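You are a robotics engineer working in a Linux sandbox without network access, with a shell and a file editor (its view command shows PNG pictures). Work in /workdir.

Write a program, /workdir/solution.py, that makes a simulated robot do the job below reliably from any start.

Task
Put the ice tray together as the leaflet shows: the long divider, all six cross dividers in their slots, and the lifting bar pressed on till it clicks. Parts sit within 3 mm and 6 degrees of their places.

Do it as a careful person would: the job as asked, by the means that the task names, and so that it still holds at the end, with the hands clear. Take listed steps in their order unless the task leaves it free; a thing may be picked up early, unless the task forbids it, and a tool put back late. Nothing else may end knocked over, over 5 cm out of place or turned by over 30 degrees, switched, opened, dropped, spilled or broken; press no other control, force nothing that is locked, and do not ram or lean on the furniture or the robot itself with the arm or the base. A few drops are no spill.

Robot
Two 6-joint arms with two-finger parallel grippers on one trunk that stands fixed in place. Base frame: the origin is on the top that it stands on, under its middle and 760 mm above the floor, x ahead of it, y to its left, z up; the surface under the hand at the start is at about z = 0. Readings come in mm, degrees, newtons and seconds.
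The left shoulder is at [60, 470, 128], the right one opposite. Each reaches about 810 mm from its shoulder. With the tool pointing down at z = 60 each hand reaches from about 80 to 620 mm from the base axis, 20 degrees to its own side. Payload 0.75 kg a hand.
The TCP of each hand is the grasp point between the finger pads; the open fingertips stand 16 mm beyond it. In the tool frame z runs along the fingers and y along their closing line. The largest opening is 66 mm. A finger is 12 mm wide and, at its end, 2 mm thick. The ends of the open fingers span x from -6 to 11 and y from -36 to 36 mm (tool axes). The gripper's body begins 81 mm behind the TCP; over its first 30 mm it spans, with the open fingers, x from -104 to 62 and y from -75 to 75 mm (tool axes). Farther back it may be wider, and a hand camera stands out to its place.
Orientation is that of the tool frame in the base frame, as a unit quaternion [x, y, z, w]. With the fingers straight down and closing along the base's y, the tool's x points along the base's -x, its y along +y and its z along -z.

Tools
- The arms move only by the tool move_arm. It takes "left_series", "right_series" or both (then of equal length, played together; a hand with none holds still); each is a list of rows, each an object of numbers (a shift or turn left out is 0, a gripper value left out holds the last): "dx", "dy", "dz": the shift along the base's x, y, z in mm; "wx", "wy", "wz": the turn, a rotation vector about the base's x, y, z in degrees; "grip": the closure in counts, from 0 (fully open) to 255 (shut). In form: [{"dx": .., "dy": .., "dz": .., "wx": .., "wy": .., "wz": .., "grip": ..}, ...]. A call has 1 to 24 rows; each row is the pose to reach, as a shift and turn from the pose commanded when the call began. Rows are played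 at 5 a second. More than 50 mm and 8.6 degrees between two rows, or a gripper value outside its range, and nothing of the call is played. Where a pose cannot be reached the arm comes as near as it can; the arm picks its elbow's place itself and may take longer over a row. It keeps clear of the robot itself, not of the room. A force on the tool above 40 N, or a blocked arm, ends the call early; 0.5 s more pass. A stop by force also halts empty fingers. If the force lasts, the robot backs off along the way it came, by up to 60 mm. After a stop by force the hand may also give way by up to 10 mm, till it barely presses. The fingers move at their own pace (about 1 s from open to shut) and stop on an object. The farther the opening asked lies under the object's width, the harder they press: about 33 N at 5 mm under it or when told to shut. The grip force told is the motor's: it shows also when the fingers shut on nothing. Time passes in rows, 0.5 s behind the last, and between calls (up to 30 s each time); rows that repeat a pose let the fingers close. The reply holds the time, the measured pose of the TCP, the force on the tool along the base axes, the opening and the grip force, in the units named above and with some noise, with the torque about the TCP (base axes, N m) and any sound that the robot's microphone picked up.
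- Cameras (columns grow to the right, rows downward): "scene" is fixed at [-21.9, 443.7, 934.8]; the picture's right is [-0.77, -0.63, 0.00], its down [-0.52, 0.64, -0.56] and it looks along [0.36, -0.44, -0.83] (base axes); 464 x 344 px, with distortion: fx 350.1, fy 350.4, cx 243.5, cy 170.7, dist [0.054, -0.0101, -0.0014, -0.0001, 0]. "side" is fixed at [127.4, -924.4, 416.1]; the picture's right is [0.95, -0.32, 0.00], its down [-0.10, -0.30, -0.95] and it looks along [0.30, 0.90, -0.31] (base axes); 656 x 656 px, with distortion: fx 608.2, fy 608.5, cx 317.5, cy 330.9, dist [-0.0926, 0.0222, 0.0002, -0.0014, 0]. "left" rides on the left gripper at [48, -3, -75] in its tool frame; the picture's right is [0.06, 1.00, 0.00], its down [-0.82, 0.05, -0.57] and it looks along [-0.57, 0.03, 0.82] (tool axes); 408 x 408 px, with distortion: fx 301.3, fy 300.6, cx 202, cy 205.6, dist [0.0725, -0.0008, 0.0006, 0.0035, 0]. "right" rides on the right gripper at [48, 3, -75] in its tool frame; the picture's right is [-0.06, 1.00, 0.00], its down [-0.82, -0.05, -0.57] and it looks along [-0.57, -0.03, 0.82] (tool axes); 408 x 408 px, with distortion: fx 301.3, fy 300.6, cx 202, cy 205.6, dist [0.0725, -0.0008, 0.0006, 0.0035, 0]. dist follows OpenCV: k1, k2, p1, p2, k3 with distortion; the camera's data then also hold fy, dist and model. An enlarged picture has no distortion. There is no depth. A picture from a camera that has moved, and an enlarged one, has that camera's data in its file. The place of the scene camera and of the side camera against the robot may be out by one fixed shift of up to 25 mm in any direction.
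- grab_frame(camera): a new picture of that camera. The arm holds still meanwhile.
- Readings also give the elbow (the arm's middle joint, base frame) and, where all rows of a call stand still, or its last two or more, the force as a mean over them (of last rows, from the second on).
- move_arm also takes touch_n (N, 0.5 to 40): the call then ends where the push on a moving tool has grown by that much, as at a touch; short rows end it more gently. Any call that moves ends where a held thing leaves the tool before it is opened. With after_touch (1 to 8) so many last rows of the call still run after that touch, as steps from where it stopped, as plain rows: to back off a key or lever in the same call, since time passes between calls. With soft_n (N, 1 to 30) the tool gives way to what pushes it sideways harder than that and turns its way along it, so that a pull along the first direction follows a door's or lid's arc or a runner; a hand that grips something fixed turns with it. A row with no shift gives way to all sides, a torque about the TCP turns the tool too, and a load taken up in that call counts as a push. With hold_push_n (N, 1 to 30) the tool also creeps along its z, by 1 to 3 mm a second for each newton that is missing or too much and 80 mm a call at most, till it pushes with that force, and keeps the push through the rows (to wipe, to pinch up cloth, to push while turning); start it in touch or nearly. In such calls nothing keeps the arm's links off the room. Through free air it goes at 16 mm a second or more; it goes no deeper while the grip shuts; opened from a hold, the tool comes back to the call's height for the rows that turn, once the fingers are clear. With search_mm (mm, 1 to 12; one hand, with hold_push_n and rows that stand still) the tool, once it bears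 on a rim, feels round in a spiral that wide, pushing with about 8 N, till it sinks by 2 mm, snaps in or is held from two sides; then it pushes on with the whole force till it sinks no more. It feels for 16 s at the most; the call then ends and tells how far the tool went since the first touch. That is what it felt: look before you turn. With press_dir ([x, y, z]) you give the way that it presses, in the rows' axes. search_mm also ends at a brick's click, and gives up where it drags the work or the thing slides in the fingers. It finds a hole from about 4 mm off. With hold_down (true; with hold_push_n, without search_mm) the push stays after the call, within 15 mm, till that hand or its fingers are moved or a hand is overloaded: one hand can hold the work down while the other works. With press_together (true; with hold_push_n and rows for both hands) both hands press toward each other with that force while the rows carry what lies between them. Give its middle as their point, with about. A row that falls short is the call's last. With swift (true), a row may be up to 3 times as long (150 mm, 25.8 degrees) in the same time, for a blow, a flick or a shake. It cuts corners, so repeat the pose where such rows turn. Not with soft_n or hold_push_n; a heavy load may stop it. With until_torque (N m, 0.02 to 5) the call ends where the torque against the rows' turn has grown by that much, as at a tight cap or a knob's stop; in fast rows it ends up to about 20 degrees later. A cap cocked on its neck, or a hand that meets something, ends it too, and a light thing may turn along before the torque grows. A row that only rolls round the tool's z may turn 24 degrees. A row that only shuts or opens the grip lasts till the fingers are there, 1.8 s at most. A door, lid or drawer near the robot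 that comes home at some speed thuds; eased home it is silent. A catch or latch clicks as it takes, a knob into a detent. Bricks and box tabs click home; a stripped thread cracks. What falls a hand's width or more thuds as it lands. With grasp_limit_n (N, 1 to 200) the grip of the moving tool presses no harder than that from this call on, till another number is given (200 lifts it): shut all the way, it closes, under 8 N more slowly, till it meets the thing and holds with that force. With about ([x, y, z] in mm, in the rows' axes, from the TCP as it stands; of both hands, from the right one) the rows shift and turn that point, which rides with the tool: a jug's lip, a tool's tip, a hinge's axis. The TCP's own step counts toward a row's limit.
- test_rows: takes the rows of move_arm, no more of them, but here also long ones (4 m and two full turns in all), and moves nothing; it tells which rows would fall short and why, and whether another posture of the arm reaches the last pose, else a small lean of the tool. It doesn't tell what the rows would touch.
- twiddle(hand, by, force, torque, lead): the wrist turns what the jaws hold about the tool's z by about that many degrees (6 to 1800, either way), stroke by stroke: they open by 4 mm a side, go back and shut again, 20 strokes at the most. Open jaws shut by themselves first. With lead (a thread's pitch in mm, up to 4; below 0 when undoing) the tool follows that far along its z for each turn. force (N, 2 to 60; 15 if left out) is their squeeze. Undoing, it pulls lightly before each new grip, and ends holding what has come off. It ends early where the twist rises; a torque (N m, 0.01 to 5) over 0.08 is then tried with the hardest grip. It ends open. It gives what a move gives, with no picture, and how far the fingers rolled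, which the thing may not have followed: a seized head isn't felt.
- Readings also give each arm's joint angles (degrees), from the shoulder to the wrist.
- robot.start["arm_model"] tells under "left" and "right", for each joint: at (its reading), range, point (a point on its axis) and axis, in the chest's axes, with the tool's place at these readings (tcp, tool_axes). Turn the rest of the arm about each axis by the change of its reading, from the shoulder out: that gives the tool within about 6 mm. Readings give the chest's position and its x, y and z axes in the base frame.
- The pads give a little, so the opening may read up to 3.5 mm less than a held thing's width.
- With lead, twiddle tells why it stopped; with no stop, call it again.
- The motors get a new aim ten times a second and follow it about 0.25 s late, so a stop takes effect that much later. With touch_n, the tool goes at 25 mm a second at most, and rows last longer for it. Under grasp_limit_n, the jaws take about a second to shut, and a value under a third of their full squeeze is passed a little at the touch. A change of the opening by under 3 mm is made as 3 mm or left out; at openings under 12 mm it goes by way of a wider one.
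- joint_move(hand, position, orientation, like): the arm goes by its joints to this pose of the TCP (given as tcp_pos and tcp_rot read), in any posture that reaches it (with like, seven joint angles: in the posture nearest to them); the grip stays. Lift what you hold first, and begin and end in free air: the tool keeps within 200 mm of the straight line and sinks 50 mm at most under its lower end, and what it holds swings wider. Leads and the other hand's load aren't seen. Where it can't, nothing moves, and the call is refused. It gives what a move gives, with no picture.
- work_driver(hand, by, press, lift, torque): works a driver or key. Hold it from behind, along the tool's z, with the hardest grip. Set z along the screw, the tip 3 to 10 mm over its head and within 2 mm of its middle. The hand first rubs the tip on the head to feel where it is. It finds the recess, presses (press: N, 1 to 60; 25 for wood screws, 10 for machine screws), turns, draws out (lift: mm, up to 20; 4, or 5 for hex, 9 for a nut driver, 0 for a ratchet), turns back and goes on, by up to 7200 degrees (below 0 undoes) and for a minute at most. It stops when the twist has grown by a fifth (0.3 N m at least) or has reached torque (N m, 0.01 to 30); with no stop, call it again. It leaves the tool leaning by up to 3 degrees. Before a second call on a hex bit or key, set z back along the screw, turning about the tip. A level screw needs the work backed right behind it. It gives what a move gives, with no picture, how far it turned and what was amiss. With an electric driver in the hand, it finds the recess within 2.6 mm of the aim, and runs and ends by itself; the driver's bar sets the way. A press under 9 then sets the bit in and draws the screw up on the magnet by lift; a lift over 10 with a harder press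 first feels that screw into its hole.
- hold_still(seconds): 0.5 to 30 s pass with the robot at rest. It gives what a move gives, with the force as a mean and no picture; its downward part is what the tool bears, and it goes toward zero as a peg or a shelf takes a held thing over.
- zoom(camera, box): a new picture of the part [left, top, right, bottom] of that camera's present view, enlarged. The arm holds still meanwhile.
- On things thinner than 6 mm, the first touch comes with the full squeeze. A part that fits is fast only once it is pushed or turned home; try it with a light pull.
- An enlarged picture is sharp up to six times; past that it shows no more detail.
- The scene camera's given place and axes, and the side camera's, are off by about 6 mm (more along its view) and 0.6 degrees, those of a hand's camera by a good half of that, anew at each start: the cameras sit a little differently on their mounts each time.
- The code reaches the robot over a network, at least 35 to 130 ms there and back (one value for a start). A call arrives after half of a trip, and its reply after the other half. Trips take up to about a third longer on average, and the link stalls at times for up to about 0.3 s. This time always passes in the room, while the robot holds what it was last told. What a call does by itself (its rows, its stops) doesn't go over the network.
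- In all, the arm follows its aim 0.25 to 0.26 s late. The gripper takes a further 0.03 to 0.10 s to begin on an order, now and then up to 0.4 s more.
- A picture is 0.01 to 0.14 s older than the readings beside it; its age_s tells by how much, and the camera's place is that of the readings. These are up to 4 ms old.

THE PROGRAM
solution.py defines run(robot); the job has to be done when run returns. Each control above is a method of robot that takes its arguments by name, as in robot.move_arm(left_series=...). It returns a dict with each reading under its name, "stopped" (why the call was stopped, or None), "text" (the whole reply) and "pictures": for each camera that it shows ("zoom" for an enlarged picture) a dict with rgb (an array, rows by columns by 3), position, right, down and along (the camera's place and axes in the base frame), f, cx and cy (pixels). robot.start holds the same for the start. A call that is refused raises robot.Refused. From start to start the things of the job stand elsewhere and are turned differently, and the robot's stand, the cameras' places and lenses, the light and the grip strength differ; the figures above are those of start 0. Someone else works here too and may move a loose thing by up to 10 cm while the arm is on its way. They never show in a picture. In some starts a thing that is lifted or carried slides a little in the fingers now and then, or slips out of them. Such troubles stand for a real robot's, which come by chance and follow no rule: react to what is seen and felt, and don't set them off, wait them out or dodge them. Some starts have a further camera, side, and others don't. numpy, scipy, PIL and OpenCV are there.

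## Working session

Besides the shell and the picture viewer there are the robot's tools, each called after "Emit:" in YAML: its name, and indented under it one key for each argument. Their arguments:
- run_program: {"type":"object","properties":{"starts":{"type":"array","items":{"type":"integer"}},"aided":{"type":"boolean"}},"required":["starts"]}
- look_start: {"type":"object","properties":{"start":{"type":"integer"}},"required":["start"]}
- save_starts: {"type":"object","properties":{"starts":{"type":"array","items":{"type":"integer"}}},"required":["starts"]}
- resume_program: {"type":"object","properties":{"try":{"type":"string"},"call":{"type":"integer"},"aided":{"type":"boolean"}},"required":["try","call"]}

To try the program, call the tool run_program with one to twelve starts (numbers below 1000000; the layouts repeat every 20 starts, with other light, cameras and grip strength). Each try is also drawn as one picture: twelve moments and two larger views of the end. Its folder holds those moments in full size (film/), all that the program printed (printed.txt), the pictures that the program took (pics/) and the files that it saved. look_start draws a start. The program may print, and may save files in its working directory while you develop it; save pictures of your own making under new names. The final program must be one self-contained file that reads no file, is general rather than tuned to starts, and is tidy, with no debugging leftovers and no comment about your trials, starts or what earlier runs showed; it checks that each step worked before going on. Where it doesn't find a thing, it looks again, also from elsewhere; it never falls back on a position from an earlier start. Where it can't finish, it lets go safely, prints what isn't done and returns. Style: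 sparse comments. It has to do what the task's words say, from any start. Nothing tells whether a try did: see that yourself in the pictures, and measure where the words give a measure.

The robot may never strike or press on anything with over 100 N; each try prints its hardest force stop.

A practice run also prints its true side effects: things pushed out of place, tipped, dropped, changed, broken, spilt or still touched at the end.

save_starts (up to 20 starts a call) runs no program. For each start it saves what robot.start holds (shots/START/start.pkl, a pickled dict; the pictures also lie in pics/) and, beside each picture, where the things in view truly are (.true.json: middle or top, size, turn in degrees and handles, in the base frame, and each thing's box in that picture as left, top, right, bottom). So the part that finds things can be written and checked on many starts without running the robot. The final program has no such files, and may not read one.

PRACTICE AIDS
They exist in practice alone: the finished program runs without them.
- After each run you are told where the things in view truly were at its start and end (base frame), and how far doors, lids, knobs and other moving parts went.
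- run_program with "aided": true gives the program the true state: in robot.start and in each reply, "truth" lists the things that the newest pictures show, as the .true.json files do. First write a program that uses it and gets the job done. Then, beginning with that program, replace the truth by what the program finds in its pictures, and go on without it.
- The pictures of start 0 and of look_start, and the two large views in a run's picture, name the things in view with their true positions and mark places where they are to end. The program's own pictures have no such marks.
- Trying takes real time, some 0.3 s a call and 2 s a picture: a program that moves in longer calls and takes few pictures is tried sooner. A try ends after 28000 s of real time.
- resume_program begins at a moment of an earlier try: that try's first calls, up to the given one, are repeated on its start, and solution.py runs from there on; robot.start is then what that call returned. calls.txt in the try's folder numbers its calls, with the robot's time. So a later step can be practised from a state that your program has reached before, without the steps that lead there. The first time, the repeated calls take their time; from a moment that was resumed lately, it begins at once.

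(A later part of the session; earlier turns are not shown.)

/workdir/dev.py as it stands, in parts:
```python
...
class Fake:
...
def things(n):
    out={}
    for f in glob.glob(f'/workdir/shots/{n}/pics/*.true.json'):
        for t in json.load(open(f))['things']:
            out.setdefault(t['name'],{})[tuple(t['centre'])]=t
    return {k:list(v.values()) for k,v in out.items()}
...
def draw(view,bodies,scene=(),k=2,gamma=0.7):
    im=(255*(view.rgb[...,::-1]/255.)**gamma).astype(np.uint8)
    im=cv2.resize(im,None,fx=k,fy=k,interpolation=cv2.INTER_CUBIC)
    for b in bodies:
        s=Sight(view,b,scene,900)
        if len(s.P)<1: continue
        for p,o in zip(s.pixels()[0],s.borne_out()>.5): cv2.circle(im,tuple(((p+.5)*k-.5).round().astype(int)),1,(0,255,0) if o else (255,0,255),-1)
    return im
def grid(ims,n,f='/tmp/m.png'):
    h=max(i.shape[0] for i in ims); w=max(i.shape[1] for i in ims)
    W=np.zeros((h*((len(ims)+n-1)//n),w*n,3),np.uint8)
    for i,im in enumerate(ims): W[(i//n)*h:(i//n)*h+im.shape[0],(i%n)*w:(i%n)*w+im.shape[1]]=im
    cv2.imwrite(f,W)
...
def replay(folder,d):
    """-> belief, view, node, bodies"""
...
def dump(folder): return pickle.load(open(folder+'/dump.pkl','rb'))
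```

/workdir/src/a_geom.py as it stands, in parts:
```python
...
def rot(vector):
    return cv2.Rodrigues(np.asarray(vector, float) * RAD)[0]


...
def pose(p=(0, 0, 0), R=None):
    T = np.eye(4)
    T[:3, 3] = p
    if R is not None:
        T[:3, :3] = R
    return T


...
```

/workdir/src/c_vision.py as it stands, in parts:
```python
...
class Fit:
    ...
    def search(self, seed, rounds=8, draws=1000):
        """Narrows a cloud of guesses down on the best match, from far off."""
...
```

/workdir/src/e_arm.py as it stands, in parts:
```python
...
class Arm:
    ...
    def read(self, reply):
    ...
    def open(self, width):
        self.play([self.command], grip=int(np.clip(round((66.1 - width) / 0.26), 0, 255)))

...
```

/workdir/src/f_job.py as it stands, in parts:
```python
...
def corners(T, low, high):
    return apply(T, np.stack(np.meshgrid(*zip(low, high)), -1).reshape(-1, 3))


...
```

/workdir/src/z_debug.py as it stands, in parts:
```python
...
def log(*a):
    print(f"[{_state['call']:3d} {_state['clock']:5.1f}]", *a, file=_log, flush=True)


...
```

```bash
cd /workdir && cat runs/016_start21/log.txt | cut -c1-170 | head -150
```

```text
[  0   0.0] > survey
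[  2   0.9] m001 L jaws     q=0.99 d=[-2.8  1.9  2.  -0.2 -0.2 -0.3] s=[3.  3.  3.  0.3 0.3 0.3] t=0.2
[  4   2.0] m002 R jaws     q=0.94 d=[ 4.3  3.1  4.  -0.1  0.3 -0.8] s=[3.  3.  3.  0.4 0.4 0.4] t=0.2
[  7   7.9] m003 R board    q=0.55 d=[  0.6 -55.5   7.5  -2.    1.1  -0.3] s=[26.7 23.7 11.6  2.7  2.8  4.5] t=0.6
[  7   7.9] m004 R board    q=0.85 d=[-0.7 -3.5  4.1  1.8 -1.  -0.1] s=[26.7 23.7 11.6  2.7  2.8  4.5] t=0.2
[  8   7.9] m005 L rack     q=0.80 d=[ 0.3 -2.3  0.6  0.2 -0.1 -2.3] s=[26.2 23.8 11.1  2.6  2.9  4.5] t=1.6
[ 10  14.1] m006 R tray     q=0.90 d=[ 0.3  2.4  3.9  0.4 -1.1  1.3] s=[ 9.1 11.2  3.8  0.6  0.5  3.5] t=0.3
[ 10  14.1] > watch_from left
[ 13  18.7] m007 L tray     q=0.89 d=[11.   4.8 -2.9  1.2  1.1  2.6] s=[7.5 9.4 4.  0.9 0.9 2. ] t=0.4
[ 13  18.7] > slide_tray 
[ 13  18.7] > watch_from right
[ 25  36.8] m008 R tray     q=0.88 d=[ 3.7 -1.6 -0.8 -0.7  0.4 -0.4] s=[3.3 3.9 3.7 0.4 0.6 0.5] t=0.5
[ 26  36.8] m009 L tray     q=0.93 d=[ 1.5 -0.3  3.4  0.4 -0.6  0.6] s=[2.7 3.1 3.8 0.4 0.5 0.5] t=0.3
[ 30  41.3] m010 R tray     q=0.88 d=[ 0.6 -1.  -1.1 -0.3  0.2  0. ] s=[0.7 0.7 0.5 0.1 0.1 0.2] t=0.4
[ 31  41.3] m011 L tray     q=0.95 d=[-0.5  0.7  0.9  0.4 -0.  -0. ] s=[0.7 0.7 0.9 0.2 0.2 0.2] t=0.3
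[ 35  46.6] gap 2.6
[ 36  49.5] slid [ 1.1  0.7 -0.8 -0.  -0.2 -0.1] [ 2.5 -4.6 -1.8]
[ 38  52.9] > watch_from right
[ 41  56.1] m012 L tray     q=0.95 d=[ 2.5  1.9 -2.3  0.3 -0.5  0.5] s=[5.3 4.9 3.2 0.5 0.3 3. ] t=0.4
[ 42  56.1] m013 R tray     q=0.86 d=[-4.7  3.5 -0.2  1.3  1.1  0.9] s=[4.2 3.1 4.2 0.4 0.5 0.5] t=0.4
[ 42  56.1] > watch_from left
[ 44  62.0] > pick right long divider
[ 49  68.8] m014 R board    q=0.94 d=[ 2.6 -1.   0.7  0.4 -0.6  0.8] s=[3.5 3.3 2.1 0.4 0.4 0.8] t=0.4
[ 51  71.5] m015 R board    q=0.94 d=[-0.2 -0.1  0.2  0.2 -0.1 -0. ] s=[0.7 0.7 0.7 0.2 0.2 0.2] t=0.4
[ 51  71.5] m016 R long div q=0.95 d=[ 0.6  0.5  0.8  1.  -0.3 -0. ] s=[1.5 0.3 0.4 1.5 0.1 0.3] t=0.2
[ 53  73.2] m017 R board    q=0.92 d=[-0.7 -0.6 -0.3 -0.2  0.  -0.1] s=[0.4 0.4 0.4 0.1 0.1 0.1] t=0.4
[ 53  73.2] m018 R long div q=0.95 d=[-0.2  0.2  0.2  0.3 -0.1 -0.1] s=[0.3 0.2 0.3 0.2 0.1 0.1] t=0.1
[ 55  76.2] at grasp [-1.1  0.3  0.   0.1 -0.2 -0. ]
[ 57  78.5] held [ 0.9  0.8  1.2  0.1 -0.  -0. ] 2.1
[ 60  81.3] m019 R long div q=0.87 d=[-0.3  0.3 -0.8  0.5  0.2 -0.1] s=[1.5 0.3 1.5 0.4 1.  0.3] t=0.2
[ 60  81.3] > insert right long divider 
[ 65  89.8] m020 L tray     q=0.96 d=[ 3.1  0.1  2.8 -0.1  0.2 -0. ] s=[3.  2.3 2.8 0.4 0.3 0.4] t=0.4
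[ 65  89.8] m021 L long div q=0.88 d=[-0.5  2.9 -2.3 -0.5 -0.2 -0. ] s=[3.3 3.1 3.9 0.5 1.6 0.6] t=0.3
[ 66  89.8] m022 R tray     q=0.89 d=[ 0.7  0.4  0.3 -0.2  0.1 -0.2] s=[1.5 0.9 1.9 0.3 0.3 0.2] t=0.3
[ 66  89.8] m023 R long div q=0.91 d=[ 0.7 -0.1 -1.2 -0.   0.2 -0. ] s=[0.4 0.2 0.5 0.2 0.2 0.1] t=0.1
[ 66  89.8] error [ 2.   3.5 50.7 -0.4 -0.3  0.4] [0.2 0.2 0.3 0.2 0.1 0.1]
[ 69  93.5] m024 L tray     q=0.96 d=[-0.3  0.  -0.1 -0.3  0.1 -0. ] s=[0.6 0.6 0.4 0.1 0.1 0.2] t=0.4
[ 69  93.5] m025 L long div q=0.93 d=[-0.2  0.1  0.8  0.4 -0.1 -0.1] s=[1.6 0.5 2.5 0.3 1.5 0.2] t=0.2
[ 70  93.5] m026 R tray     q=0.89 d=[ 0.  -0.5 -1.2 -0.2  0.2 -0.1] s=[0.4 0.4 0.5 0.1 0.1 0.1] t=0.3
[ 70  93.5] m027 R long div q=0.89 d=[ 0.6 -0.1 -0.2 -0.2  0.  -0. ] s=[0.3 0.2 0.4 0.2 0.2 0.1] t=0.2
[ 70  93.5] error [-0.6  0.4 37.5  0.4  0.1 -0. ] [0.2 0.2 0.2 0.2 0.1 0.1]
[ 72 101.0] down [-2.5 -1.  20.2 -0.5  0.3  0. ] [-1.  -3.7  0.9]
[ 73 101.0] m028 L tray     q=0.93 d=[ 1.9  0.8 -0.1 -0.1 -0.   0.2] s=[0.6 0.6 0.3 0.1 0.1 0.2] t=0.3
[ 73 101.0] m029 L long div q=0.89 d=[-0.3 -0.3 -0.1  0.3 -0.1 -0. ] s=[1.6 0.5 2.6 0.3 1.5 0.2] t=0.3
[ 74 101.0] m030 R tray     q=0.88 d=[ 0.7 -0.1  0.1  0.2 -0.   0. ] s=[0.5 0.4 0.5 0.1 0.1 0.1] t=0.3
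[ 74 101.0] m031 R long div q=0.88 d=[ 0.9 -0.   0.  -0.   0.   0. ] s=[0.3 0.2 0.4 0.2 0.2 0.1] t=0.2
[ 74 101.0] error [-0.6 -0.5 19.9 -0.3  0.2 -0.1] [0.2 0.2 0.2 0.2 0.1 0.1]
[ 75 103.7] down [-0.3 -0.7 -0.8 -0.3  0.2 -0.2] [ 0.4 -0.1  5.2]
[ 76 103.7] m032 L tray     q=0.94 d=[ 0.8  1.2  0.2 -0.1 -0.1  0.1] s=[0.5 0.6 0.3 0.1 0.1 0.2] t=0.3
[ 76 103.7] m033 L long div q=0.93 d=[-0.5 -0.3  0.7 -0.2 -0.2  0. ] s=[1.6 0.5 2.6 0.3 1.5 0.2] t=0.2
[ 77 103.7] m034 R tray     q=0.84 d=[ 0.2  0.3 -0.4 -0.1  0.1 -0.2] s=[0.4 0.4 0.5 0.1 0.1 0.1] t=0.3
[ 77 103.7] m035 R long div q=0.92 d=[ 0.9  0.   0.2  0.2 -0.  -0. ] s=[0.3 0.2 0.4 0.2 0.2 0.1] t=0.2
[ 77 103.7] error [ 0.3  0.3 -0.5 -0.4  0.1 -0.1] [0.2 0.2 0.2 0.2 0.1 0.1]
[ 81 108.9] m036 L tray     q=0.94 d=[ 0.  -0.  -0.1 -0.  -0.  -0.1] s=[0.2 0.3 0.2 0.1 0.1 0.1] t=0.3
[ 81 108.9] m037 L long div q=0.94 d=[ 0.   0.1 -0.3 -0.1  0.2  0. ] s=[0.5 0.6 2.  1.  1.  0.3] t=0.2
[ 81 108.9] seated [-0.   0.1 -0.2 -0.1  0.2  0. ]
[ 81 108.9] > watch_from right
[ 83 114.0] > pick left cross divider
[ 88 122.3] m038 L rack     q=0.94 d=[-6.2  0.4 -0.5 -0.3  0.9 -0.6] s=[3.6 3.4 2.  0.4 0.4 0.8] t=0.5
[ 90 125.2] m039 L rack     q=0.83 d=[ 0.4  0.4 -0.4  0.1  0.  -0.1] s=[0.8 0.7 0.8 0.2 0.2 0.2] t=0.4
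[ 90 125.2] m040 L cross di q=0.52 d=[ 0.3  0.1  0.6  0.2  0.  -0. ] s=[1.5 0.4 0.4 1.5 0.1 0.3] t=0.3
[ 92 127.0] m041 L rack     q=0.81 d=[-0.3 -0.3  0.2 -0.1 -0.  -0.1] s=[0.4 0.3 0.4 0.1 0.1 0.1] t=0.5
[ 92 127.0] m042 L cross di q=0.50 d=[ 0.2  0.2  0.3  0.  -0.  -0.1] s=[0.3 0.2 0.3 0.1 0.1 0.1] t=0.3
[ 94 130.4] at grasp [-0.   0.9 -0.  -0.2 -0.1  0.2]
[ 96 132.6] held [-0.5  1.1  1.2  0.2  0.1  0.3] 2.1
[ 99 135.4] m043 L cross di q=0.97 d=[ 0.9  0.3 -0.1  0.8 -0.3 -0.1] s=[1.5 0.3 1.5 0.4 1.  0.3] t=0.2
[ 99 135.4] > insert left cross divider 
[102 140.3] m044 R tray     q=0.83 d=[ 3.6  2.9  1.5  0.1 -0.7 -0.5] s=[3.1 2.8 4.2 0.4 0.4 0.4] t=0.3
[102 140.3] m045 R cross di q=0.92 d=[-0.  -0.7 -0.6 -0.3  0.4 -0.2] s=[2.6 3.7 4.1 0.4 1.6 0.6] t=0.2
[103 140.3] m046 L tray     q=0.91 d=[ 0.1 -1.2  1.5  0.1 -0.4  0.3] s=[0.7 1.6 2.  0.3 0.2 0.2] t=0.4
[103 140.3] m047 L cross di q=0.96 d=[ 0.6 -0.2 -0.8 -0.  -0.4 -0. ] s=[0.6 0.2 0.6 0.2 0.2 0.1] t=0.2
[103 140.3] error [ 0.1 -2.3 54.2 -0.2  0.3  0.2] [0.2 0.2 0.3 0.1 0.2 0.1]
[107 144.8] m048 R tray     q=0.86 d=[ 0.7  0.8 -1.3 -0.  -0.  -0.2] s=[0.6 0.6 0.4 0.1 0.1 0.2] t=0.5
[107 144.8] m049 R cross di q=0.95 d=[ 0.1 -0.  -0.   0.   0.1  0.2] s=[1.6 0.5 2.6 0.2 1.5 0.2] t=0.3
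[108 144.8] m050 L tray     q=0.88 d=[ 0.4  0.7 -2.2  0.2  0.2  0.2] s=[0.4 0.4 0.5 0.1 0.1 0.1] t=0.3
[108 144.8] m051 L cross di q=0.95 d=[-0.  -0.1  1.  -0.1 -0.3 -0.1] s=[0.5 0.1 0.5 0.1 0.2 0.1] t=0.2
[108 144.8] error [-0.3 -0.5 40.9  0.  -0.   0.2] [0.2 0.2 0.3 0.1 0.1 0.1]
[110 152.6] down [ 0.6 -0.4 23.4 -0.1  0.2  0.2] [ 1.7 -4.3  0. ]
[111 152.6] m052 R tray     q=0.85 d=[ 0.5  0.7 -1.3 -0.1 -0.  -0.2] s=[0.6 0.6 0.3 0.1 0.1 0.2] t=0.4
[111 152.6] m053 R cross di q=0.89 d=[-0.4 -0.1 -0.4 -0.1  0.4  0.1] s=[1.6 0.6 2.6 0.2 1.5 0.2] t=0.2
[112 152.6] m054 L tray     q=0.89 d=[ 0.3  0.4 -0.6  0.2  0.1  0.2] s=[0.4 0.5 0.6 0.1 0.1 0.1] t=0.3
[112 152.6] m055 L cross di q=0.94 d=[-0.2 -0.1  0.2  0.   0.4 -0.2] s=[0.6 0.1 0.5 0.1 0.2 0.1] t=0.2
[112 152.6] error [-0.4 -0.5 23.5 -0.2  0.8  0.2] [0.2 0.2 0.2 0.1 0.2 0.1]
[113 156.0] down [-0.1  0.3  0.4  0.2  0.1 -0.2] [-0.2 -0.3  5.5]
[114 156.0] m056 R tray     q=0.79 d=[ 1.   0.8 -1.4 -0.1  0.  -0.2] s=[0.6 0.6 0.3 0.1 0.1 0.2] t=0.6
[114 156.0] m057 R cross di q=0.81 d=[ 0.4 -0.7 -1.   0.1  0.1  0.2] s=[1.6 0.5 2.6 0.2 1.5 0.1] t=0.2
[115 156.0] m058 L tray     q=0.87 d=[-0.   0.3  0.8 -0.4 -0.   0.1] s=[0.4 0.4 0.5 0.1 0.1 0.1] t=0.3
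[115 156.0] m059 L cross di q=0.96 d=[ 0.6 -0.1  0.2 -0.1 -0.1 -0.1] s=[0.6 0.1 0.5 0.2 0.3 0.1] t=0.2
[115 156.0] error [-0.3  0.1  0.   0.2  0.2 -0.1] [0.3 0.2 0.2 0.1 0.2 0.1]
[119 161.6] m060 R tray     q=0.88 d=[ 0.4  0.3 -1.1 -0.1  0.1 -0. ] s=[0.2 0.3 0.2 0.1 0.1 0.1] t=0.4
[119 161.6] m061 R cross di q=0.95 d=[-0.3 -0.1 -0.5  0.2  0.3 -0.1] s=[0.6 0.5 2.  1.  1.  0.3] t=0.1
[119 161.6] seated [-0.1 -0.1 -0.6  0.2  0.2 -0.1]
[119 161.6] > pick left cross divider
[122 166.2] m062 L rack     q=0.90 d=[ 1.  -0.7 -0.8  0.   0.  -0.4] s=[3.  2.8 2.1 0.4 0.4 0.7] t=0.7
[124 169.3] m063 L rack     q=0.81 d=[0.3 0.2 0.6 0.  0.  0. ] s=[0.8 0.7 0.7 0.2 0.2 0.2] t=0.5
[124 169.3] m064 L cross di q=0.53 d=[ 0.2  0.1  0.6  0.2  0.1 -0. ] s=[1.5 0.4 0.4 1.5 0.1 0.3] t=0.4
[126 171.2] m065 L rack     q=0.76 d=[ 0.3 -0.1  0.1  0.1 -0.  -0.1] s=[0.4 0.4 0.4 0.1 0.1 0.1] t=1.3
[126 171.2] m066 L cross di q=0.46 d=[ 0.  -0.1  0.4 -0.  -0.  -0. ] s=[0.3 0.2 0.3 0.1 0.1 0.1] t=0.3
[129 176.4] at grasp [ 0.7 -0.3 -0.8  0.2  0.  -0.2]
[131 178.6] held [-0.9  0.1  1.7  0.1  0.  -0.2] 2.1
[134 181.5] m067 L cross di q=0.87 d=[ 0.5  0.3 -0.2  0.8 -0.1 -0.1] s=[1.5 0.3 1.5 0.4 1.  0.3] t=0.2
[134 181.5] > insert left cross divider 
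[141 190.2] m068 R tray     q=0.84 d=[ 0.1  0.  -1.7 -0.1  0.2 -0.1] s=[0.5 0.5 0.2 0.1 0.  0.2] t=0.5
[141 190.2] m069 R cross di q=0.93 d=[-1.5  0.  -0.2 -0.2  0.5 -0. ] s=[2.5 3.5 4.1 0.4 1.6 0.5] t=0.2
[142 190.2] m070 L tray     q=0.87 d=[ 0.4  0.1 -0.7  0.1 -0.3  0.2] s=[0.6 1.6 2.  0.3 0.2 0.2] t=0.5
[142 190.2] m071 L cross di q=0.96 d=[ 0.6 -0.2  0.7 -0.1 -0.2 -0. ] s=[0.5 0.2 0.5 0.2 0.2 0.1] t=0.2
[142 190.2] error [ 0.9 -1.4 55.1 -0.2 -0.1 -0.1] [0.2 0.2 0.2 0.1 0.1 0.1]
[146 195.2] m072 R tray     q=0.85 d=[ 0.7  0.8 -1.4 -0.1  0.2 -0. ] s=[0.5 0.6 0.2 0.1 0.  0.2] t=0.5
[146 195.2] m073 R cross di q=0.92 d=[ 0.4 -0.3 -0.6  0.  -0.   0.2] s=[1.6 0.6 2.6 0.2 1.5 0.2] t=0.2
[147 195.2] m074 L tray     q=0.86 d=[ 0.4 -0.2 -0.2 -0.1 -0.1  0.2] s=[0.5 0.5 0.6 0.1 0.1 0.1] t=0.6
[147 195.2] m075 L cross di q=0.96 d=[ 0.5 -0.1  0.5 -0.1 -0.2 -0.1] s=[0.5 0.1 0.5 0.2 0.2 0.1] t=0.2
[147 195.2] error [ 1.  -0.4 40.2 -0.2 -0.2  0.4] [0.2 0.2 0.2 0.1 0.1 0.1]
[149 203.1] down [ 0.3 -0.8 23.4  0.1  0.1 -0.2] [ 0.1 -2.9 -0.3]
[150 203.1] m076 R tray     q=0.86 d=[ 1.   0.8 -1.5 -0.1  0.2 -0. ] s=[0.5 0.6 0.2 0.1 0.  0.2] t=0.5
[150 203.1] m077 R cross di q=0.85 d=[ 0.6 -0.8 -1.2  0.2  0.2  0.2] s=[1.6 0.5 2.6 0.2 1.5 0.2] t=0.1
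[151 203.1] m078 L tray     q=0.86 d=[ 0.5  0.4 -0.5 -0.   0.   0.1] s=[0.4 0.4 0.5 0.1 0.1 0.1] t=0.4
[151 203.1] m079 L cross di q=0.92 d=[-0.2 -0.   0.3 -0.1  0.2 -0.1] s=[0.5 0.1 0.5 0.2 0.2 0.1] t=0.1
[151 203.1] error [-0.2 -0.7 23.5  0.1  0.5 -0.2] [0.2 0.2 0.2 0.1 0.1 0.1]
[152 206.6] down [ 0.3 -0.1 -0.8 -0.2  0.   0.2] [ 0.2 -1.5 11.9]
[153 206.6] m080 R tray     q=0.79 d=[ 1.1  1.4 -1.4 -0.2  0.3 -0.2] s=[0.5 0.5 0.2 0.  0.  0.2] t=1.1
[153 206.6] m081 R cross di q=0.83 d=[ 0.8 -1.1 -0.3 -0.2 -0.1  0.3] s=[1.6 0.5 2.6 0.2 1.5 0.1] t=0.2
[154 206.6] m082 L tray     q=0.84 d=[ 0.2  0.5 -0.1 -0.4  0.3  0.1] s=[0.4 0.4 0.5 0.1 0.1 0.1] t=0.6
[154 206.6] m083 L cross di q=0.92 d=[ 0.2 -0.1 -0.1 -0.1  0.4 -0.2] s=[0.5 0.1 0.5 0.2 0.3 0.1] t=0.2
[154 206.6] error [-0.6 -0.3 -0.2 -0.4  0.3  0.3] [0.3 0.2 0.2 0.1 0.2 0.1]
[158 213.9] m084 R tray     q=0.85 d=[ 0.7  0.4 -1.1 -0.2  0.2  0. ] s=[0.2 0.2 0.2 0.  0.  0.1] t=0.7
[158 213.9] m085 R cross di q=0.94 d=[-0.9 -0.3 -0.3  0.   0.4  0.3] s=[0.5 0.5 2.  1.  1.  0.3] t=0.2
[158 213.9] seated [-0.5 -0.4 -0.6  0.1  0.4  0.3]
[158 213.9] > pick left cross divider
[161 218.9] m086 L rack     q=0.95 d=[-1.3 -1.5  1.1 -0.3  0.1 -0.1] s=[2.8 2.8 2.1 0.4 0.4 0.7] t=0.8
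[163 222.2] m087 L rack     q=0.84 d=[0.1 0.4 0.  0.3 0.  0.1] s=[0.7 0.7 0.8 0.2 0.2 0.2] t=0.6
[163 222.2] m088 L cross di q=0.58 d=[ 0.3  0.1  0.6  0.2 -0.2  0. ] s=[1.5 0.3 0.4 1.5 0.1 0.3] t=0.4
[165 224.6] m089 L rack     q=0.79 d=[ 0.2 -0.2 -0.1 -0.  -0.   0. ] s=[0.3 0.3 0.4 0.1 0.1 0.1] t=1.2
[165 224.6] m090 L cross di q=0.52 d=[ 0.2 -0.   0.3  0.1 -0.2  0. ] s=[0.3 0.2 0.3 0.1 0.1 0.1] t=0.4
[167 228.7] at grasp [-0.1  0.1 -0.3 -0.  -0.2  0.1]
[169 230.9] held [-0.2  0.7 -0.1 -0.  -0.1 -0.2] 1.8
[172 233.9] m091 L cross di q=0.85 d=[ 0.7 -1.  -0.3 -0.9  0.1 -0.1] s=[1.5 0.3 1.5 0.4 1.  0.3] t=0.2
[172 233.9] > insert left cross divider 
[175 238.7] m092 R tray     q=0.85 d=[ 0.8  0.8 -1.6 -0.1  0.2 -0.1] s=[0.5 0.5 0.2 0.  0.  0.2] t=0.6
[175 238.7] m093 R cross di q=0.84 d=[-1.5  2.3  1.   1.4  0.3 -0.1] s=[2.5 3.4 4.1 0.4 1.6 0.5] t=0.2
[176 238.7] m094 L tray     q=0.88 d=[-2.1 -0.6 -0.  -0.2  0.3  0.1] s=[0.7 1.5 2.  0.3 0.2 0.2] t=0.5
[176 238.7] m095 L cross di q=0.93 d=[-0.3  0.7  1.2  0.4 -0.1 -0.1] s=[0.5 0.2 0.5 0.2 0.2 0.1] t=0.1
[176 238.7] error [ 0.   0.5 57.7  1.2  0.1 -0.1] [0.2 0.2 0.2 0.1 0.1 0.1]
[180 243.6] m096 R tray     q=0.85 d=[ 1.1  1.  -1.4 -0.1  0.2 -0.1] s=[0.5 0.5 0.2 0.  0.  0.2] t=0.5
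[180 243.6] m097 R cross di q=0.92 d=[-0.4  0.3  0.2  0.2  0.2  0.1] s=[1.5 0.5 2.6 0.2 1.5 0.2] t=0.1
[181 243.6] m098 L tray     q=0.86 d=[-0.4  0.3 -0.9  0.   0.   0.1] s=[0.4 0.4 0.5 0.1 0.1 0.1] t=0.7
[181 243.6] m099 L cross di q=0.94 d=[-0.1  0.2  1.1 -0.  -0.3 -0.1] s=[0.4 0.1 0.4 0.2 0.2 0.1] t=0.2
[181 243.6] error [-0.4  0.4 39.8 -0.1 -0.  -0.2] [0.2 0.2 0.2 0.1 0.1 0.1]
[183 251.8] down [ 0.1 -0.8 19.  -0.2 -0.2 -0.1] [ 0.6 -4.  -0.7]
[184 251.8] m100 R tray     q=0.86 d=[ 1.1  0.7 -1.4 -0.1  0.2  0. ] s=[0.5 0.5 0.1 0.  0.  0.2] t=0.5
[184 251.8] m101 R cross di q=0.81 d=[ 0.5 -0.   0.2  0.2  0.3  0.3] s=[1.6 0.5 2.6 0.2 1.5 0.2] t=0.2
```

```bash
cd /workdir && python3 - <<'E'
import glob,re,numpy as np
from collections import defaultdict
np.set_printoptions(precision=2,suppress=True,linewidth=200)
Q=defaultdict(list)
for f in sorted(glob.glob('runs/016_*/log.txt')):
    ph=None
    for l in open(f):
        m=re.search(r'> (\w+) ?(\w*) ?(\w*)',l)
        if m: ph=m.group(1)+' '+m.group(3)
        m=re.search(r'm(\d+) (\w) (.{8}) q=(\S+) d=\[(.*?)\]',l)
        if m:
            Q[(ph,m.group(2),m.group(3).strip())].append((float(m.group(4)),np.array(m.group(5).split(),float),f[9:16],m.group(1)))
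        if 'STOP' in l or 'SOUND' in l or 'Error' in l: print(f,l.strip())
for k,v in Q.items():
    q=np.array([x[0] for x in v]); d=np.array([x[1] for x in v])
    print(k,len(v),'q',np.percentile(q,[0,5,50]),'dmax',np.abs(d).max(0), [(x[2],x[3]) for x in v if x[0]<0.5][:4])
E
grep -h seated runs/016_*/log.txt | cut -c20- | python3 -c "
import sys,numpy as np
np.set_printoptions(precision=2,suppress=True,linewidth=200)
a=np.array([l.split('[')[1].split(']')[0].split() for l in sys.stdin],float); print(a.mean(0),a.std(0),np.abs(a).max(0))"
grep -h ' down' runs/016_*/log.txt | cut -c12- | head -30
```

```text
('survey ', 'L', 'jaws') 10 q [0.95 0.95 0.98] dmax [4.1 4.9 4.9 0.6 0.4 0.5] []
('survey ', 'R', 'jaws') 10 q [0.9  0.92 0.96] dmax [8.1 3.1 9.4 0.7 0.7 0.8] []
('survey ', 'R', 'board') 20 q [0.36 0.45 0.7 ] dmax [25.3 67.8 15.7  6.8  2.   3.2] [('start30', '003'), ('start32', '003')]
('survey ', 'L', 'rack') 18 q [0.63 0.64 0.7 ] dmax [64.   6.1  5.6  3.7  2.3  2.6] []
('survey ', 'R', 'tray') 10 q [0.81 0.81 0.87] dmax [6.9 4.5 5.8 0.7 1.5 3.7] []
('watch_from ', 'L', 'tray') 40 q [0.81 0.84 0.92] dmax [30.   9.8  6.3  3.3  2.6  5.9] []
('watch_from ', 'R', 'tray') 30 q [0.8  0.84 0.89] dmax [5.5 6.6 7.9 1.3 1.8 0.9] []
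('pick long', 'R', 'board') 30 q [0.81 0.83 0.92] dmax [7.5 5.5 2.6 0.8 0.7 0.8] []
('pick long', 'R', 'long div') 30 q [0.68 0.77 0.93] dmax [1.  0.5 2.7 1.  1.  0.2] []
('insert long', 'L', 'tray') 50 q [0.71 0.81 0.9 ] dmax [3.1 3.9 5.8 1.2 1.1 0.6] []
('insert long', 'L', 'long div') 50 q [0.83 0.85 0.9 ] dmax [5.7 6.  4.7 1.4 1.1 0.7] []
('insert long', 'R', 'tray') 40 q [0.78 0.82 0.88] dmax [2.1 1.8 3.4 0.4 0.4 0.3] []
('insert long', 'R', 'long div') 40 q [0.65 0.68 0.87] dmax [1.2 0.6 3.6 0.9 0.7 0.2] []
('pick cross', 'L', 'rack') 180 q [0.38 0.49 0.8 ] dmax [6.2 7.5 6.5 1.6 1.4 0.8] [('start23', '168'), ('start23', '169'), ('start23', '171'), ('start25', '159')]
('pick cross', 'L', 'cross di') 180 q [0.33 0.43 0.78] dmax [3.1 2.9 4.4 7.1 2.7 0.6] [('start21', '066'), ('start21', '114'), ('start22', '044'), ('start22', '066')]
('insert cross', 'R', 'tray') 308 q [0.64 0.72 0.86] dmax [6.9 6.5 6.8 2.2 0.8 0.7] []
('insert cross', 'R', 'cross di') 308 q [0.37 0.72 0.88] dmax [6.2 6.1 7.9 2.4 8.9 1.6] [('start26', '047'), ('start26', '051'), ('start26', '055'), ('start26', '059')]
('insert cross', 'L', 'tray') 248 q [0.58 0.65 0.82] dmax [6.5 8.9 7.  1.5 1.7 0.8] []
('insert cross', 'L', 'cross di') 248 q [0.6  0.65 0.91] dmax [2.6 1.9 2.9 1.6 1.5 0.5] []
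[-0.29 -0.28 -0.22 -0.37  0.42 -0.02] [0.21 0.31 0.54 0.53 0.44 0.17] [0.7 1.4 1.4 1.4 1.5 0.6]
 down [-2.5 -1.  20.2 -0.5  0.3  0. ] [-1.  -3.7  0.9]
 down [-0.3 -0.7 -0.8 -0.3  0.2 -0.2] [ 0.4 -0.1  5.2]
 down [ 0.6 -0.4 23.4 -0.1  0.2  0.2] [ 1.7 -4.3  0. ]
 down [-0.1  0.3  0.4  0.2  0.1 -0.2] [-0.2 -0.3  5.5]
 down [ 0.3 -0.8 23.4  0.1  0.1 -0.2] [ 0.1 -2.9 -0.3]
 down [ 0.3 -0.1 -0.8 -0.2  0.   0.2] [ 0.2 -1.5 11.9]
 down [ 0.1 -0.8 19.  -0.2 -0.2 -0.1] [ 0.6 -4.  -0.7]
 down [-0.2  0.   0.4 -0.2  0.3 -0.2] [-1.  -0.3 12.1]
 down [ 0.9  0.1 19.1 -0.  -0.3 -0.1] [ 0.3  1.  -1.8]
 down [-0.5 -0.1 -0.4 -0.  -0.2 -0.1] [ 1.   0.3 12.3]
 down [-0.5  0.1 21.   0.1  0.1 -0. ] [ 2.9 -5.5 -1.1]
 down [-0.2 -0.5 -0.1 -0.3  0.1  0.1] [ 0.  -0.1  4.4]
 down [ 0.3 -1.3 19.2 -0.2 -0.2 -0.1] [ 2.4 -2.1 -2.1]
 down [-1.  -0.3 -0.3 -0.3  0.1  0.2] [-0.1 -0.9  6.6]
 down [-0.2 -0.8 16.3 -0.1  0.1  0.1] [-2.5 -4.3 -0.8]
 down [-1.  -0.3 -0.7 -0.2  0.2 -0.1] [0.3 0.7 2.8]
 down [-0.2  0.9 21.2  0.3 -0.1 -0. ] [ 1.3 -3.6 -0.4]
 down [-1.2 -0.3 -0.3  0.3  0.3 -0.1] [-0.1  0.1  3.5]
 down [ 1.1  0.4 18.5  0.2 -0.3  0. ] [ 1.8 -5.1  0.8]
 down [ 0.6  0.3 -0.4  0.2  0.  -0. ] [ 0.6 -0.9  5.1]
 down [ 0.3 -1.1 18.6 -0.1 -0.1 -0. ] [ 0.6 -3.2 -1. ]
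 down [-0.3 -0.2 -0.2 -0.   0.3 -0.2] [-0.3  0.7  3.9]
 down [ 0.1 -0.3 19.9  0.   0.  -0.3] [ 0.  -2.4 -1.2]
 down [-0.2  0.1 -0.3  0.1  0.3 -0.3] [0.7 0.2 3.8]
 down [-0.8 -1.2 20.6 -0.1 -0.  -0.2] [-0.2 -1.4 -1.4]
 down [-1.1  0.1 -0.3 -0.   0.3 -0.1] [ 0.6 -0.3  4.9]
 down [ 1.  -0.3 18.  -0.2 -0.2 -0.1] [ 1.7 -2.9 -1.5]
 down [ 0.   0.4 -0.3  0.1  0.2 -0.1] [-0.6  0.7  8.6]
 down [-1.4 -3.  19.5 -0.2  0.5 -0.3] [-1.  -3.2  0.2]
 down [-0.3 -0.8 -0.5  0.   0.1 -0.3] [-0.7  0.3  3.8]
```

```bash
cd /workdir && grep -n -E "m04[3-9]|m05|m06[01]|error|down|seated|held" runs/016_start26/log.txt | sed -n 8,45p | cut -c1-150; ls runs/016_start26 | head; cat runs/016_start26/printed.txt | head
```

```text
58:[ 78 107.0] seated [ 0.1 -0.1 -0.5 -0.8  0.1  0.1]
64:[ 92 127.6] m043 L rack     q=0.87 d=[-0.2 -0.  -0.4  0.  -0.1  0.1] s=[0.4 0.3 0.3 0.1 0.1 0.1] t=0.5
65:[ 92 127.6] m044 L cross di q=0.48 d=[ 0.2  0.2  0.4 -0.2 -0.2  0.2] s=[0.3 0.2 0.3 0.1 0.1 0.1] t=0.3
67:[ 96 133.1] held [-0.2  0.5 -0.5  0.1  0.2 -0.3] 2.0
68:[ 99 135.8] m045 L cross di q=0.96 d=[ 0.   0.5 -0.1  0.7 -0.  -0. ] s=[1.5 0.3 1.5 0.4 1.  0.3] t=0.2
70:[106 147.8] m046 R tray     q=0.89 d=[-4.5 -3.1  0.7  0.1 -0.6  0.4] s=[3.7 2.8 3.5 0.4 0.4 0.4] t=0.3
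71:[106 147.8] m047 R cross di q=0.41 d=[-0.4 -0.9  0.7 -0.6 -0.3  0.5] s=[3.6 3.  4.1 0.5 1.6 0.6] t=0.3
72:[107 147.8] m048 L tray     q=0.86 d=[ 0.8 -0.4 -0.1  0.  -0.1 -0.2] s=[3.2 3.1 2.8 0.4 0.5 0.6] t=0.3
73:[107 147.8] m049 L cross di q=0.89 d=[ 0.  -0.2 -0.1 -0.3 -0.1  0.1] s=[1.5 0.2 2.5 0.2 1.5 0.1] t=0.2
74:[107 147.8] error [-2.   1.9 55.3 -0.1 -0.2 -0.5] [0.4 0.3 0.5 0.2 0.2 0.1]
75:[111 152.3] m050 R tray     q=0.91 d=[ 0.1 -0.4 -0.5 -0.  -0.4  0.3] s=[0.6 0.7 0.5 0.1 0.1 0.2] t=0.5
76:[111 152.3] m051 R cross di q=0.37 d=[-0.8  0.2  0.4 -0.4  0.6  0.3] s=[1.7 0.5 2.6 0.3 1.5 0.2] t=0.4
77:[112 152.3] m052 L tray     q=0.83 d=[-0.  -0.3 -0.2 -0.5 -0.5 -0.4] s=[0.5 0.5 0.6 0.2 0.2 0.2] t=0.4
78:[112 152.3] m053 L cross di q=0.96 d=[ 0.  -0.1  0.2 -0.1  0.1  0.1] s=[1.5 0.2 2.5 0.2 1.5 0.1] t=0.2
79:[112 152.3] error [-0.3  0.8 40.1 -0.3  0.3  0. ] [0.3 0.2 0.4 0.2 0.2 0.1]
80:[114 160.4] down [ 0.6  0.1 18.6  0.2 -0.1  0. ] [ 2.  -2.3 -1.2]
81:[115 160.4] m054 R tray     q=0.91 d=[ 0.1 -0.2 -0.7 -0.  -0.2  0.2] s=[0.6 0.7 0.4 0.1 0.1 0.2] t=0.4
82:[115 160.4] m055 R cross di q=0.37 d=[-1.3 -0.1 -0.2 -0.3 -0.1 -0.2] s=[1.6 0.5 2.6 0.3 1.5 0.2] t=0.4
83:[116 160.4] m056 L tray     q=0.81 d=[-0.1 -1.  -0.3 -0.4 -0.  -0.1] s=[0.5 0.5 0.5 0.1 0.1 0.2] t=0.3
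84:[116 160.4] m057 L cross di q=0.94 d=[-0.3 -0.1 -0.2  0.   0.3  0. ] s=[1.5 0.1 2.5 0.2 1.5 0.1] t=0.2
85:[116 160.4] error [-0.1  0.3 18.8  0.1  0.5 -0. ] [0.3 0.2 0.4 0.1 0.2 0.1]
86:[117 163.3] down [ 0.2 -0.7  1.  -0.   0.  -0.1] [-0.4  0.8  6.5]
87:[118 163.3] m058 R tray     q=0.93 d=[ 0.   0.2 -0.3  0.   0.  -0.1] s=[0.6 0.6 0.3 0.1 0.1 0.2] t=0.4
88:[118 163.3] m059 R cross di q=0.42 d=[ 0.6  0.2 -1.2 -0.1 -0.8 -0.3] s=[1.6 0.5 2.6 0.3 1.5 0.2] t=0.4
89:[119 163.3] m060 L tray     q=0.81 d=[ 0.1 -0.7  1.  -0.1 -0.3 -0.2] s=[0.5 0.5 0.5 0.1 0.1 0.2] t=0.3
90:[119 163.3] m061 L cross di q=0.93 d=[-0.9  0.2 -0.3  0.3  0.8 -0.2] s=[1.5 0.1 2.5 0.2 1.5 0.1] t=0.2
91:[119 163.3] error [-0.6 -0.7  0.5  0.1  0.8 -0.1] [0.4 0.2 0.5 0.1 0.3 0.1]
94:[123 168.5] seated [0. 0. 0. 0. 0. 0.]
102:[138 189.2] held [ 0.2  0.3  1.2  0.2  0.  -0.2] 2.3
109:[147 202.0] error [ 0.3 -0.6 56.6  0.6 -0.3  0.4] [0.2 0.2 0.2 0.1 0.2 0.1]
114:[151 206.1] error [-0.9  0.6 41.1  0.3  0.4  0.1] [0.2 0.2 0.2 0.1 0.2 0.1]
115:[153 214.4] down [ 0.2 -0.2 19.2 -0.2 -0.  -0.1] [ 3.4 -5.5  0.3]
120:[155 214.4] error [ 0.  -0.  19.7 -0.2  0.2  0. ] [0.2 0.2 0.2 0.1 0.2 0.1]
121:[156 218.2] down [-0.  -0.4 -0.3 -0.1  0.2  0. ] [0.7 0.  6.5]
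126:[158 218.2] error [-0.2 -0.3 -0.3  0.1  0.3  0. ] [0.4 0.2 0.4 0.1 0.3 0.1]
129:[162 224.5] seated [ 0.  -0.1 -0.8  0.   0.3 -0.1]
137:[173 243.4] held [-0.2  0.8  1.  -0.  -0.  -0.4] 2.3
144:[180 252.2] error [ 6.3  0.5 54.9  2.  -6.6  0.4] [0.2 0.2 0.2 0.1 0.2 0.1]
calls.txt
dump.pkl
film
film.png
log.txt
pics
printed.txt
solution.py
```

```bash
cd /workdir && python3 - <<'E'
exec(open('dev.py').read())
for n in range(20):
    t=things(n)
    if n==0:
        for k,v in t.items(): print(k,len(v),json.dumps(v[0])[:400])
    b=[k for k in t if 'bar' in k]
    print(n,[ (json.dumps({a:c for a,c in x.items() if a not in('box','name','handles')})) for k in b for x in t[k]][:1])
E
```

```text
ice tray 1 {"name": "ice tray", "centre": [314.0, 22.0, 18.0], "size": [246.0, 102.0, 36.0], "yaw": -86.0, "tilt": 0, "foot_top_z": [0.0, 36.0]}
long divider 1 {"name": "long divider", "centre": [334.0, -292.0, 31.0], "size": [239.0, 3.0, 42.0], "yaw": -92.0, "tilt": 0, "foot_top_z": [10.0, 52.0]}
cross divider 6 {"name": "cross divider", "centre": [308.0, 405.0, 34.0], "size": [95.0, 3.0, 48.0], "yaw": 0.0, "tilt": 0, "foot_top_z": [10.0, 58.0], "box": [213, 0, 221, 65]}
lifting bar 1 {"name": "lifting bar", "centre": [274.0, -290.0, 34.0], "size": [216.0, 12.0, 36.0], "yaw": -92.0, "tilt": 0, "foot_top_z": [16.0, 52.0]}
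divider rack 1 {"name": "divider rack", "centre": [308.0, 310.0, 11.0], "size": [240.0, 120.0, 22.0], "yaw": -90.0, "tilt": 0, "foot_top_z": [0.0, 22.0], "box": [-1, -5, 244, 72]}
crisper box 1 {"name": "crisper box", "centre": [475.0, 606.0, 86.0], "size": [200.0, 400.0, 170.0], "yaw": -90.0, "tilt": 0, "foot_top_z": [0.0, 173.0], "box": [271, -8, 417, 377]}
nutcracker lever 1 {"name": "nutcracker lever", "centre": [667.0, 462.0, 200.0], "handles": [[684.0, 462.0, 296.0]], "moves": "turns", "axis": [0.0, 1.0, 0.0], "pivot": [639.0, 462.0, 45.0], "now": 100.0, "shut_open": [0.0, 100.0], "box": [233, 262, 260, 413]}
coffee mill crank 1 {"name": "coffee mill crank", "centre": [650.0, 36.0, 237.0], "handles": [[650.0, 18.0, 260.0]], "moves": "turns", "axis": [0.0, 1.0, 0.0], "pivot": [650.0, 68.0, 170.0], "now": 0.0, "shut_open": [0.0, 360.0]}
drying board 1 {"name": "drying board", "centre": [304.0, -291.0, 11.0], "size": [260.0, 120.0, 22.0], "yaw": -92.0, "tilt": 0, "foot_top_z": [0.0, 22.0]}
nutcracker 1 {"name": "nutcracker", "centre": [527.0, 462.0, 29.0], "size": [90.0, 345.0, 58.0], "yaw": -90.0, "tilt": 0, "foot_top_z": [0.0, 59.0], "box": [208, 57, 292, 284]}
0 ['{"centre": [274.0, -290.0, 34.0], "size": [216.0, 12.0, 36.0], "yaw": -92.0, "tilt": 0, "foot_top_z": [16.0, 52.0]}']
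1 ['{"centre": [232.0, -356.0, 11.0], "size": [216.0, 12.0, 36.0], "yaw": 90.0, "tilt": 72, "foot_top_z": [0.0, 23.0]}']
2 ['{"centre": [226.0, -276.0, 12.0], "size": [216.0, 12.0, 36.0], "yaw": -110.0, "tilt": 100, "foot_top_z": [-4.0, 28.0]}']
3 ['{"centre": [231.0, -361.0, 12.0], "size": [216.0, 12.0, 36.0], "yaw": 92.0, "tilt": 70, "foot_top_z": [0.0, 23.0]}']
4 ['{"centre": [271.0, -295.0, 34.0], "size": [216.0, 12.0, 36.0], "yaw": -89.0, "tilt": 0, "foot_top_z": [16.0, 52.0]}']
5 ['{"centre": [278.0, -310.0, 34.0], "size": [216.0, 12.0, 36.0], "yaw": -90.0, "tilt": 0, "foot_top_z": [16.0, 52.0]}']
6 ['{"centre": [278.0, -260.0, 34.0], "size": [216.0, 12.0, 36.0], "yaw": -90.0, "tilt": 0, "foot_top_z": [16.0, 52.0]}']
7 ['{"centre": [270.0, -294.0, 34.0], "size": [216.0, 12.0, 36.0], "yaw": -90.0, "tilt": 0, "foot_top_z": [16.0, 52.0]}']
8 ['{"centre": [270.0, -320.0, 34.0], "size": [216.0, 12.0, 36.0], "yaw": -93.0, "tilt": 0, "foot_top_z": [16.0, 52.0]}']
9 ['{"centre": [316.0, -328.0, 13.0], "size": [216.0, 12.0, 36.0], "yaw": 94.0, "tilt": 113, "foot_top_z": [0.0, 25.0]}']
10 ['{"centre": [306.0, -348.0, 22.0], "size": [216.0, 12.0, 36.0], "yaw": -89.0, "tilt": 69, "foot_top_z": [10.0, 34.0]}']
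11 ['{"centre": [282.0, -388.0, 28.0], "size": [216.0, 12.0, 36.0], "yaw": -95.0, "tilt": 0, "foot_top_z": [10.0, 46.0]}']
12 ['{"centre": [250.0, -381.0, 16.0], "size": [216.0, 12.0, 36.0], "yaw": -87.0, "tilt": 90, "foot_top_z": [10.0, 22.0]}']
13 ['{"centre": [377.0, -364.0, 13.0], "size": [216.0, 12.0, 36.0], "yaw": 90.0, "tilt": 113, "foot_top_z": [0.0, 25.0]}']
14 ['{"centre": [263.0, -359.0, 28.0], "size": [216.0, 12.0, 36.0], "yaw": 102.0, "tilt": 0, "foot_top_z": [10.0, 46.0]}']
15 ['{"centre": [275.0, -314.0, 34.0], "size": [216.0, 12.0, 36.0], "yaw": -91.0, "tilt": 0, "foot_top_z": [16.0, 52.0]}']
16 ['{"centre": [300.0, -300.0, 16.0], "size": [216.0, 12.0, 36.0], "yaw": -94.0, "tilt": 90, "foot_top_z": [10.0, 22.0]}']
17 ['{"centre": [269.0, -312.0, 34.0], "size": [216.0, 12.0, 36.0], "yaw": -88.0, "tilt": 0, "foot_top_z": [16.0, 52.0]}']
18 ['{"centre": [225.0, -285.0, 12.0], "size": [216.0, 12.0, 36.0], "yaw": -95.0, "tilt": 105, "foot_top_z": [-1.0, 25.0]}']
19 ['{"centre": [188.0, -371.0, 12.0], "size": [216.0, 12.0, 36.0], "yaw": -90.0, "tilt": 113, "foot_top_z": [0.0, 25.0]}']
```

```bash
cd /workdir && grep -n -E "error|press|SOUND|heard|held|seated|grip" runs/015_start17/log.txt | tail -32 | cut -c1-260; python3 - <<'E'
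exec(open('dev.py').read())
s=Fake(0).start
print(s['arm_model']['left']['range'],s['arm_model']['right']['range']); print([k for k in s])
E
```

```text
77:[124 172.4] error [-0.   0.4 40.2  0.1 -0.1 -0.1] [0.2 0.2 0.3 0.1 0.2 0.1]
83:[128 180.9] error [-0.2  0.6 22.1 -0.   0.5 -0.1] [0.2 0.2 0.3 0.1 0.2 0.1]
89:[131 184.7] error [-0.  -0.4 -0.4  0.1  0.1  0. ] [0.3 0.2 0.3 0.1 0.2 0.1]
92:[135 190.9] seated [-0.2 -0.4 -0.5  0.1 -0.   0.1]
100:[146 207.9] held [ 0.3  0.7  2.   0.1 -0.1  0.2] 2.1
107:[155 217.8] error [-0.2 -1.1 56.9  0.1 -3.6  0.1] [0.2 0.2 0.2 0.1 0.1 0.1]
112:[158 221.6] error [ 0.3 -0.8 38.7 -0.1 -0.3  0.3] [0.2 0.2 0.2 0.1 0.1 0.1]
118:[162 230.4] error [-0.   0.3 19.8 -0.2  0.4 -0.3] [0.2 0.2 0.2 0.1 0.2 0.1]
124:[165 234.5] error [-0.2 -0.5 -0.3 -0.1 -0.4 -0.1] [0.3 0.2 0.2 0.1 0.2 0.1]
127:[169 240.9] seated [-0.2 -0.3 -1.2  0.8  0.2 -0.1]
136:[184 266.5] held [-0.3 -0.7  2.1  0.1  0.  -0.1] 10.8
143:[192 277.0] error [ 2.5 -0.8 36.1  1.3 -0.1  0.1] [0.2 0.2 0.3 0.2 0.1 0.1]
148:[198 285.4] error [ 0.8  0.3 24.8  0.4 -0.1 -0. ] [0.2 0.2 0.2 0.2 0.1 0.1]
153:[201 292.9] error [-3.2 -0.5 12.6 -0.2  0.3 -0.1] [0.2 0.2 0.2 0.2 0.1 0.1]
158:[208 301.6] error [-0.3  0.5  8.2 -0.   0.1 -0.2] [0.2 0.2 0.2 0.2 0.1 0.1]
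163:[211 308.5] error [ 0.4  0.2  2.   0.3 -0.3 -0.1] [0.2 0.2 0.2 0.2 0.1 0.1]
164:[212 314.9] press 10 [-0.7 -1.1  9.2] clock: 314.9
171:right_grip_force: 32.5
181:[214 314.9] error [-0.7 -0.5  1.  -0.3 -0.4 -0.3] [0.2 0.2 0.2 0.1 0.1 0.1]
182:[215 321.2] press 18 [ 0.5 -1.  18.5] clock: 321.2
189:right_grip_force: 32.7
199:[217 321.2] error [-0.9 -0.7  0.9 -0.7 -0.4 -0.4] [0.2 0.2 0.2 0.1 0.1 0.1]
200:[218 327.7] SOUND heard: snap
201:[218 327.7] press 26 [-2.5 -4.9 26.8] clock: 327.7
203:left_tcp_ro ['stopped', 'text', 'clock', 'chest position', 'chest axes', 'heard', 'pictures']
208:right_grip_force: 33.5
214:heard: snap
219:[220 327.7] error [-0.7 -1.   0.  -1.3 -0.9 -0.5] [0.2 0.2 0.2 0.1 0.1 0.1]
220:[221 334.5] press 30 [-2.1 -5.7 28. ] clock: 334.5
227:right_grip_force: 33.1
237:[223 334.5] error [-0.7 -0.7  0.  -2.  -0.9 -0.4] [0.2 0.2 0.2 0.1 0.1 0.1]
240:[227 342.8] seated [-1.3  0.7  3.9  1.7 -1.  -0.4]
[[-175.0, 175.0], [-104.0, 70.0], [0.0, 0.0], [2.0, 178.0], [-175.0, 175.0], [-105.0, 126.0], [-175.0, 175.0]] [[-175.0, 175.0], [-104.0, 70.0], [0.0, 0.0], [2.0, 178.0], [-175.0, 175.0], [-105.0, 126.0], [-175.0, 175.0]]
['stopped', 'text', 'clock', 'left_tcp_pos', 'left_tcp_rot', 'left_contact_force', 'left_moment', 'left_finger_gap', 'left_grip_force', 'left_joint angles', 'left_elbow', 'right_tcp_pos', 'right_tcp_rot', 'right_contact_force', 'right_moment', 'right_finger_gap', 'right_grip_force', 'right_joint angles', 'right_elbow', 'chest position', 'chest axes', 'pictures', 'arm_model']
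```

```bash
cd /workdir && for f in runs/016_*/log.txt; do echo $f $(grep -E "^\[ +[0-9]+ +[0-9.]+\] m00[0-9] . (rack|board)" $f | head -7 | sed -E 's/.*(rack|board) +q=([0-9.]+) d=\[ *([-0-9.]+) +([-0-9.]+).*/\1 \2 (\3,\4)/'); done; python3 - <<'E'
exec(open('dev.py').read())
import collections
seen=collections.defaultdict(list)
for n in range(20):
    for k,v in things(n).items():
        if k in('ice tray','long divider','cross divider','lifting bar','divider rack','drying board'): continue
        t=v[0]
        if 'size' in t:
            c=np.array(t['centre']); s=np.array(t['size']); R=rot(Z*t['yaw'])
            P=corners(pose(c,R),-s/2,s/2); seen[k].append(np.r_[P.min(0),P.max(0)])
for k,v in seen.items(): print(k,len(v),np.array(v)[:,:3].min(0),np.array(v)[:,3:].max(0))
E
```

```text
runs/016_start21/log.txt board 0.55 (0.6,-55.5) board 0.85 (-0.7,-3.5) rack 0.80 (0.3,-2.3)
runs/016_start22/log.txt board 0.56 (-0.9,-57.4) board 0.86 (1.,-2.3) rack 0.67 (-0.2,-2.6) rack 0.65 (-28.3,-2.7) rack 0.64 (27.8,-2.6)
runs/016_start23/log.txt board 0.56 (-3.4,-67.8) board 0.86 (2.2,0.6) rack 0.66 (-0.9,-3.4) rack 0.63 (-29.2,-5.) rack 0.66 (27.6,-2.)
runs/016_start25/log.txt board 0.57 (1.,-0.9) board 0.88 (-0.4,0.4) rack 0.86 (-0.3,-4.7)
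runs/016_start26/log.txt board 0.52 (-4.7,-8.) board 0.83 (1.2,1.6) rack 0.70 (3.3,-3.6) rack 0.66 (31.2,-6.1) rack 0.71 (-25.,-5.1)
runs/016_start27/log.txt board 0.53 (-1.3,-4.5) board 0.84 (-0.1,2.1) rack 0.92 (0.8,-3.4)
runs/016_start29/log.txt board 0.56 (-2.6,-62.2) board 0.93 (1.9,-1.4) rack 0.70 (0.5,0.8) rack 0.68 (-27.6,0.8) rack 0.70 (-64.,0.7)
runs/016_start30/log.txt board 0.45 (3.,-16.6) board 0.86 (-0.6,2.3) rack 0.84 (-3.,-2.5)
runs/016_start32/log.txt board 0.36 (-25.3,17.8) board 0.86 (-3.1,1.2) rack 0.79 (-0.4,-4.2)
runs/016_start36/log.txt board 0.53 (2.8,-66.4) board 0.84 (-0.8,2.7) rack 0.87 (-1.7,-0.3)
crisper box 14 [275. 456.   1.] [693. 706. 171.]
nutcracker 15 [304.5 367.    0. ] [699.5 507.   58. ]
ice tray leaflet 13 [ 458.2 -573.9    0.5] [763.4  11.8 265.5]
```

```bash
cd /workdir && python3 - <<'E'
exec(open('dev.py').read())
f='runs/016_start23'; D=dump(f); ims=[]
for n in (5,168,169,171):
    d=[x for x in D if x['n']==n][0]
    b,view,node,bodies=replay(f,d)
    node.T=d['found']
    im=draw(view,bodies,b.scene,k=1); ims.append(cv2.resize(im,(600,600))); print(n,d['q'],view.rgb.shape)
grid(ims,2)
E
```

```text
5 0.6605917030438841 (408, 408, 3)
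168 0.45698467206023163 (408, 408, 3)
169 0.45999842740433966 (408, 408, 3)
171 0.4390556054589633 (408, 408, 3)
```

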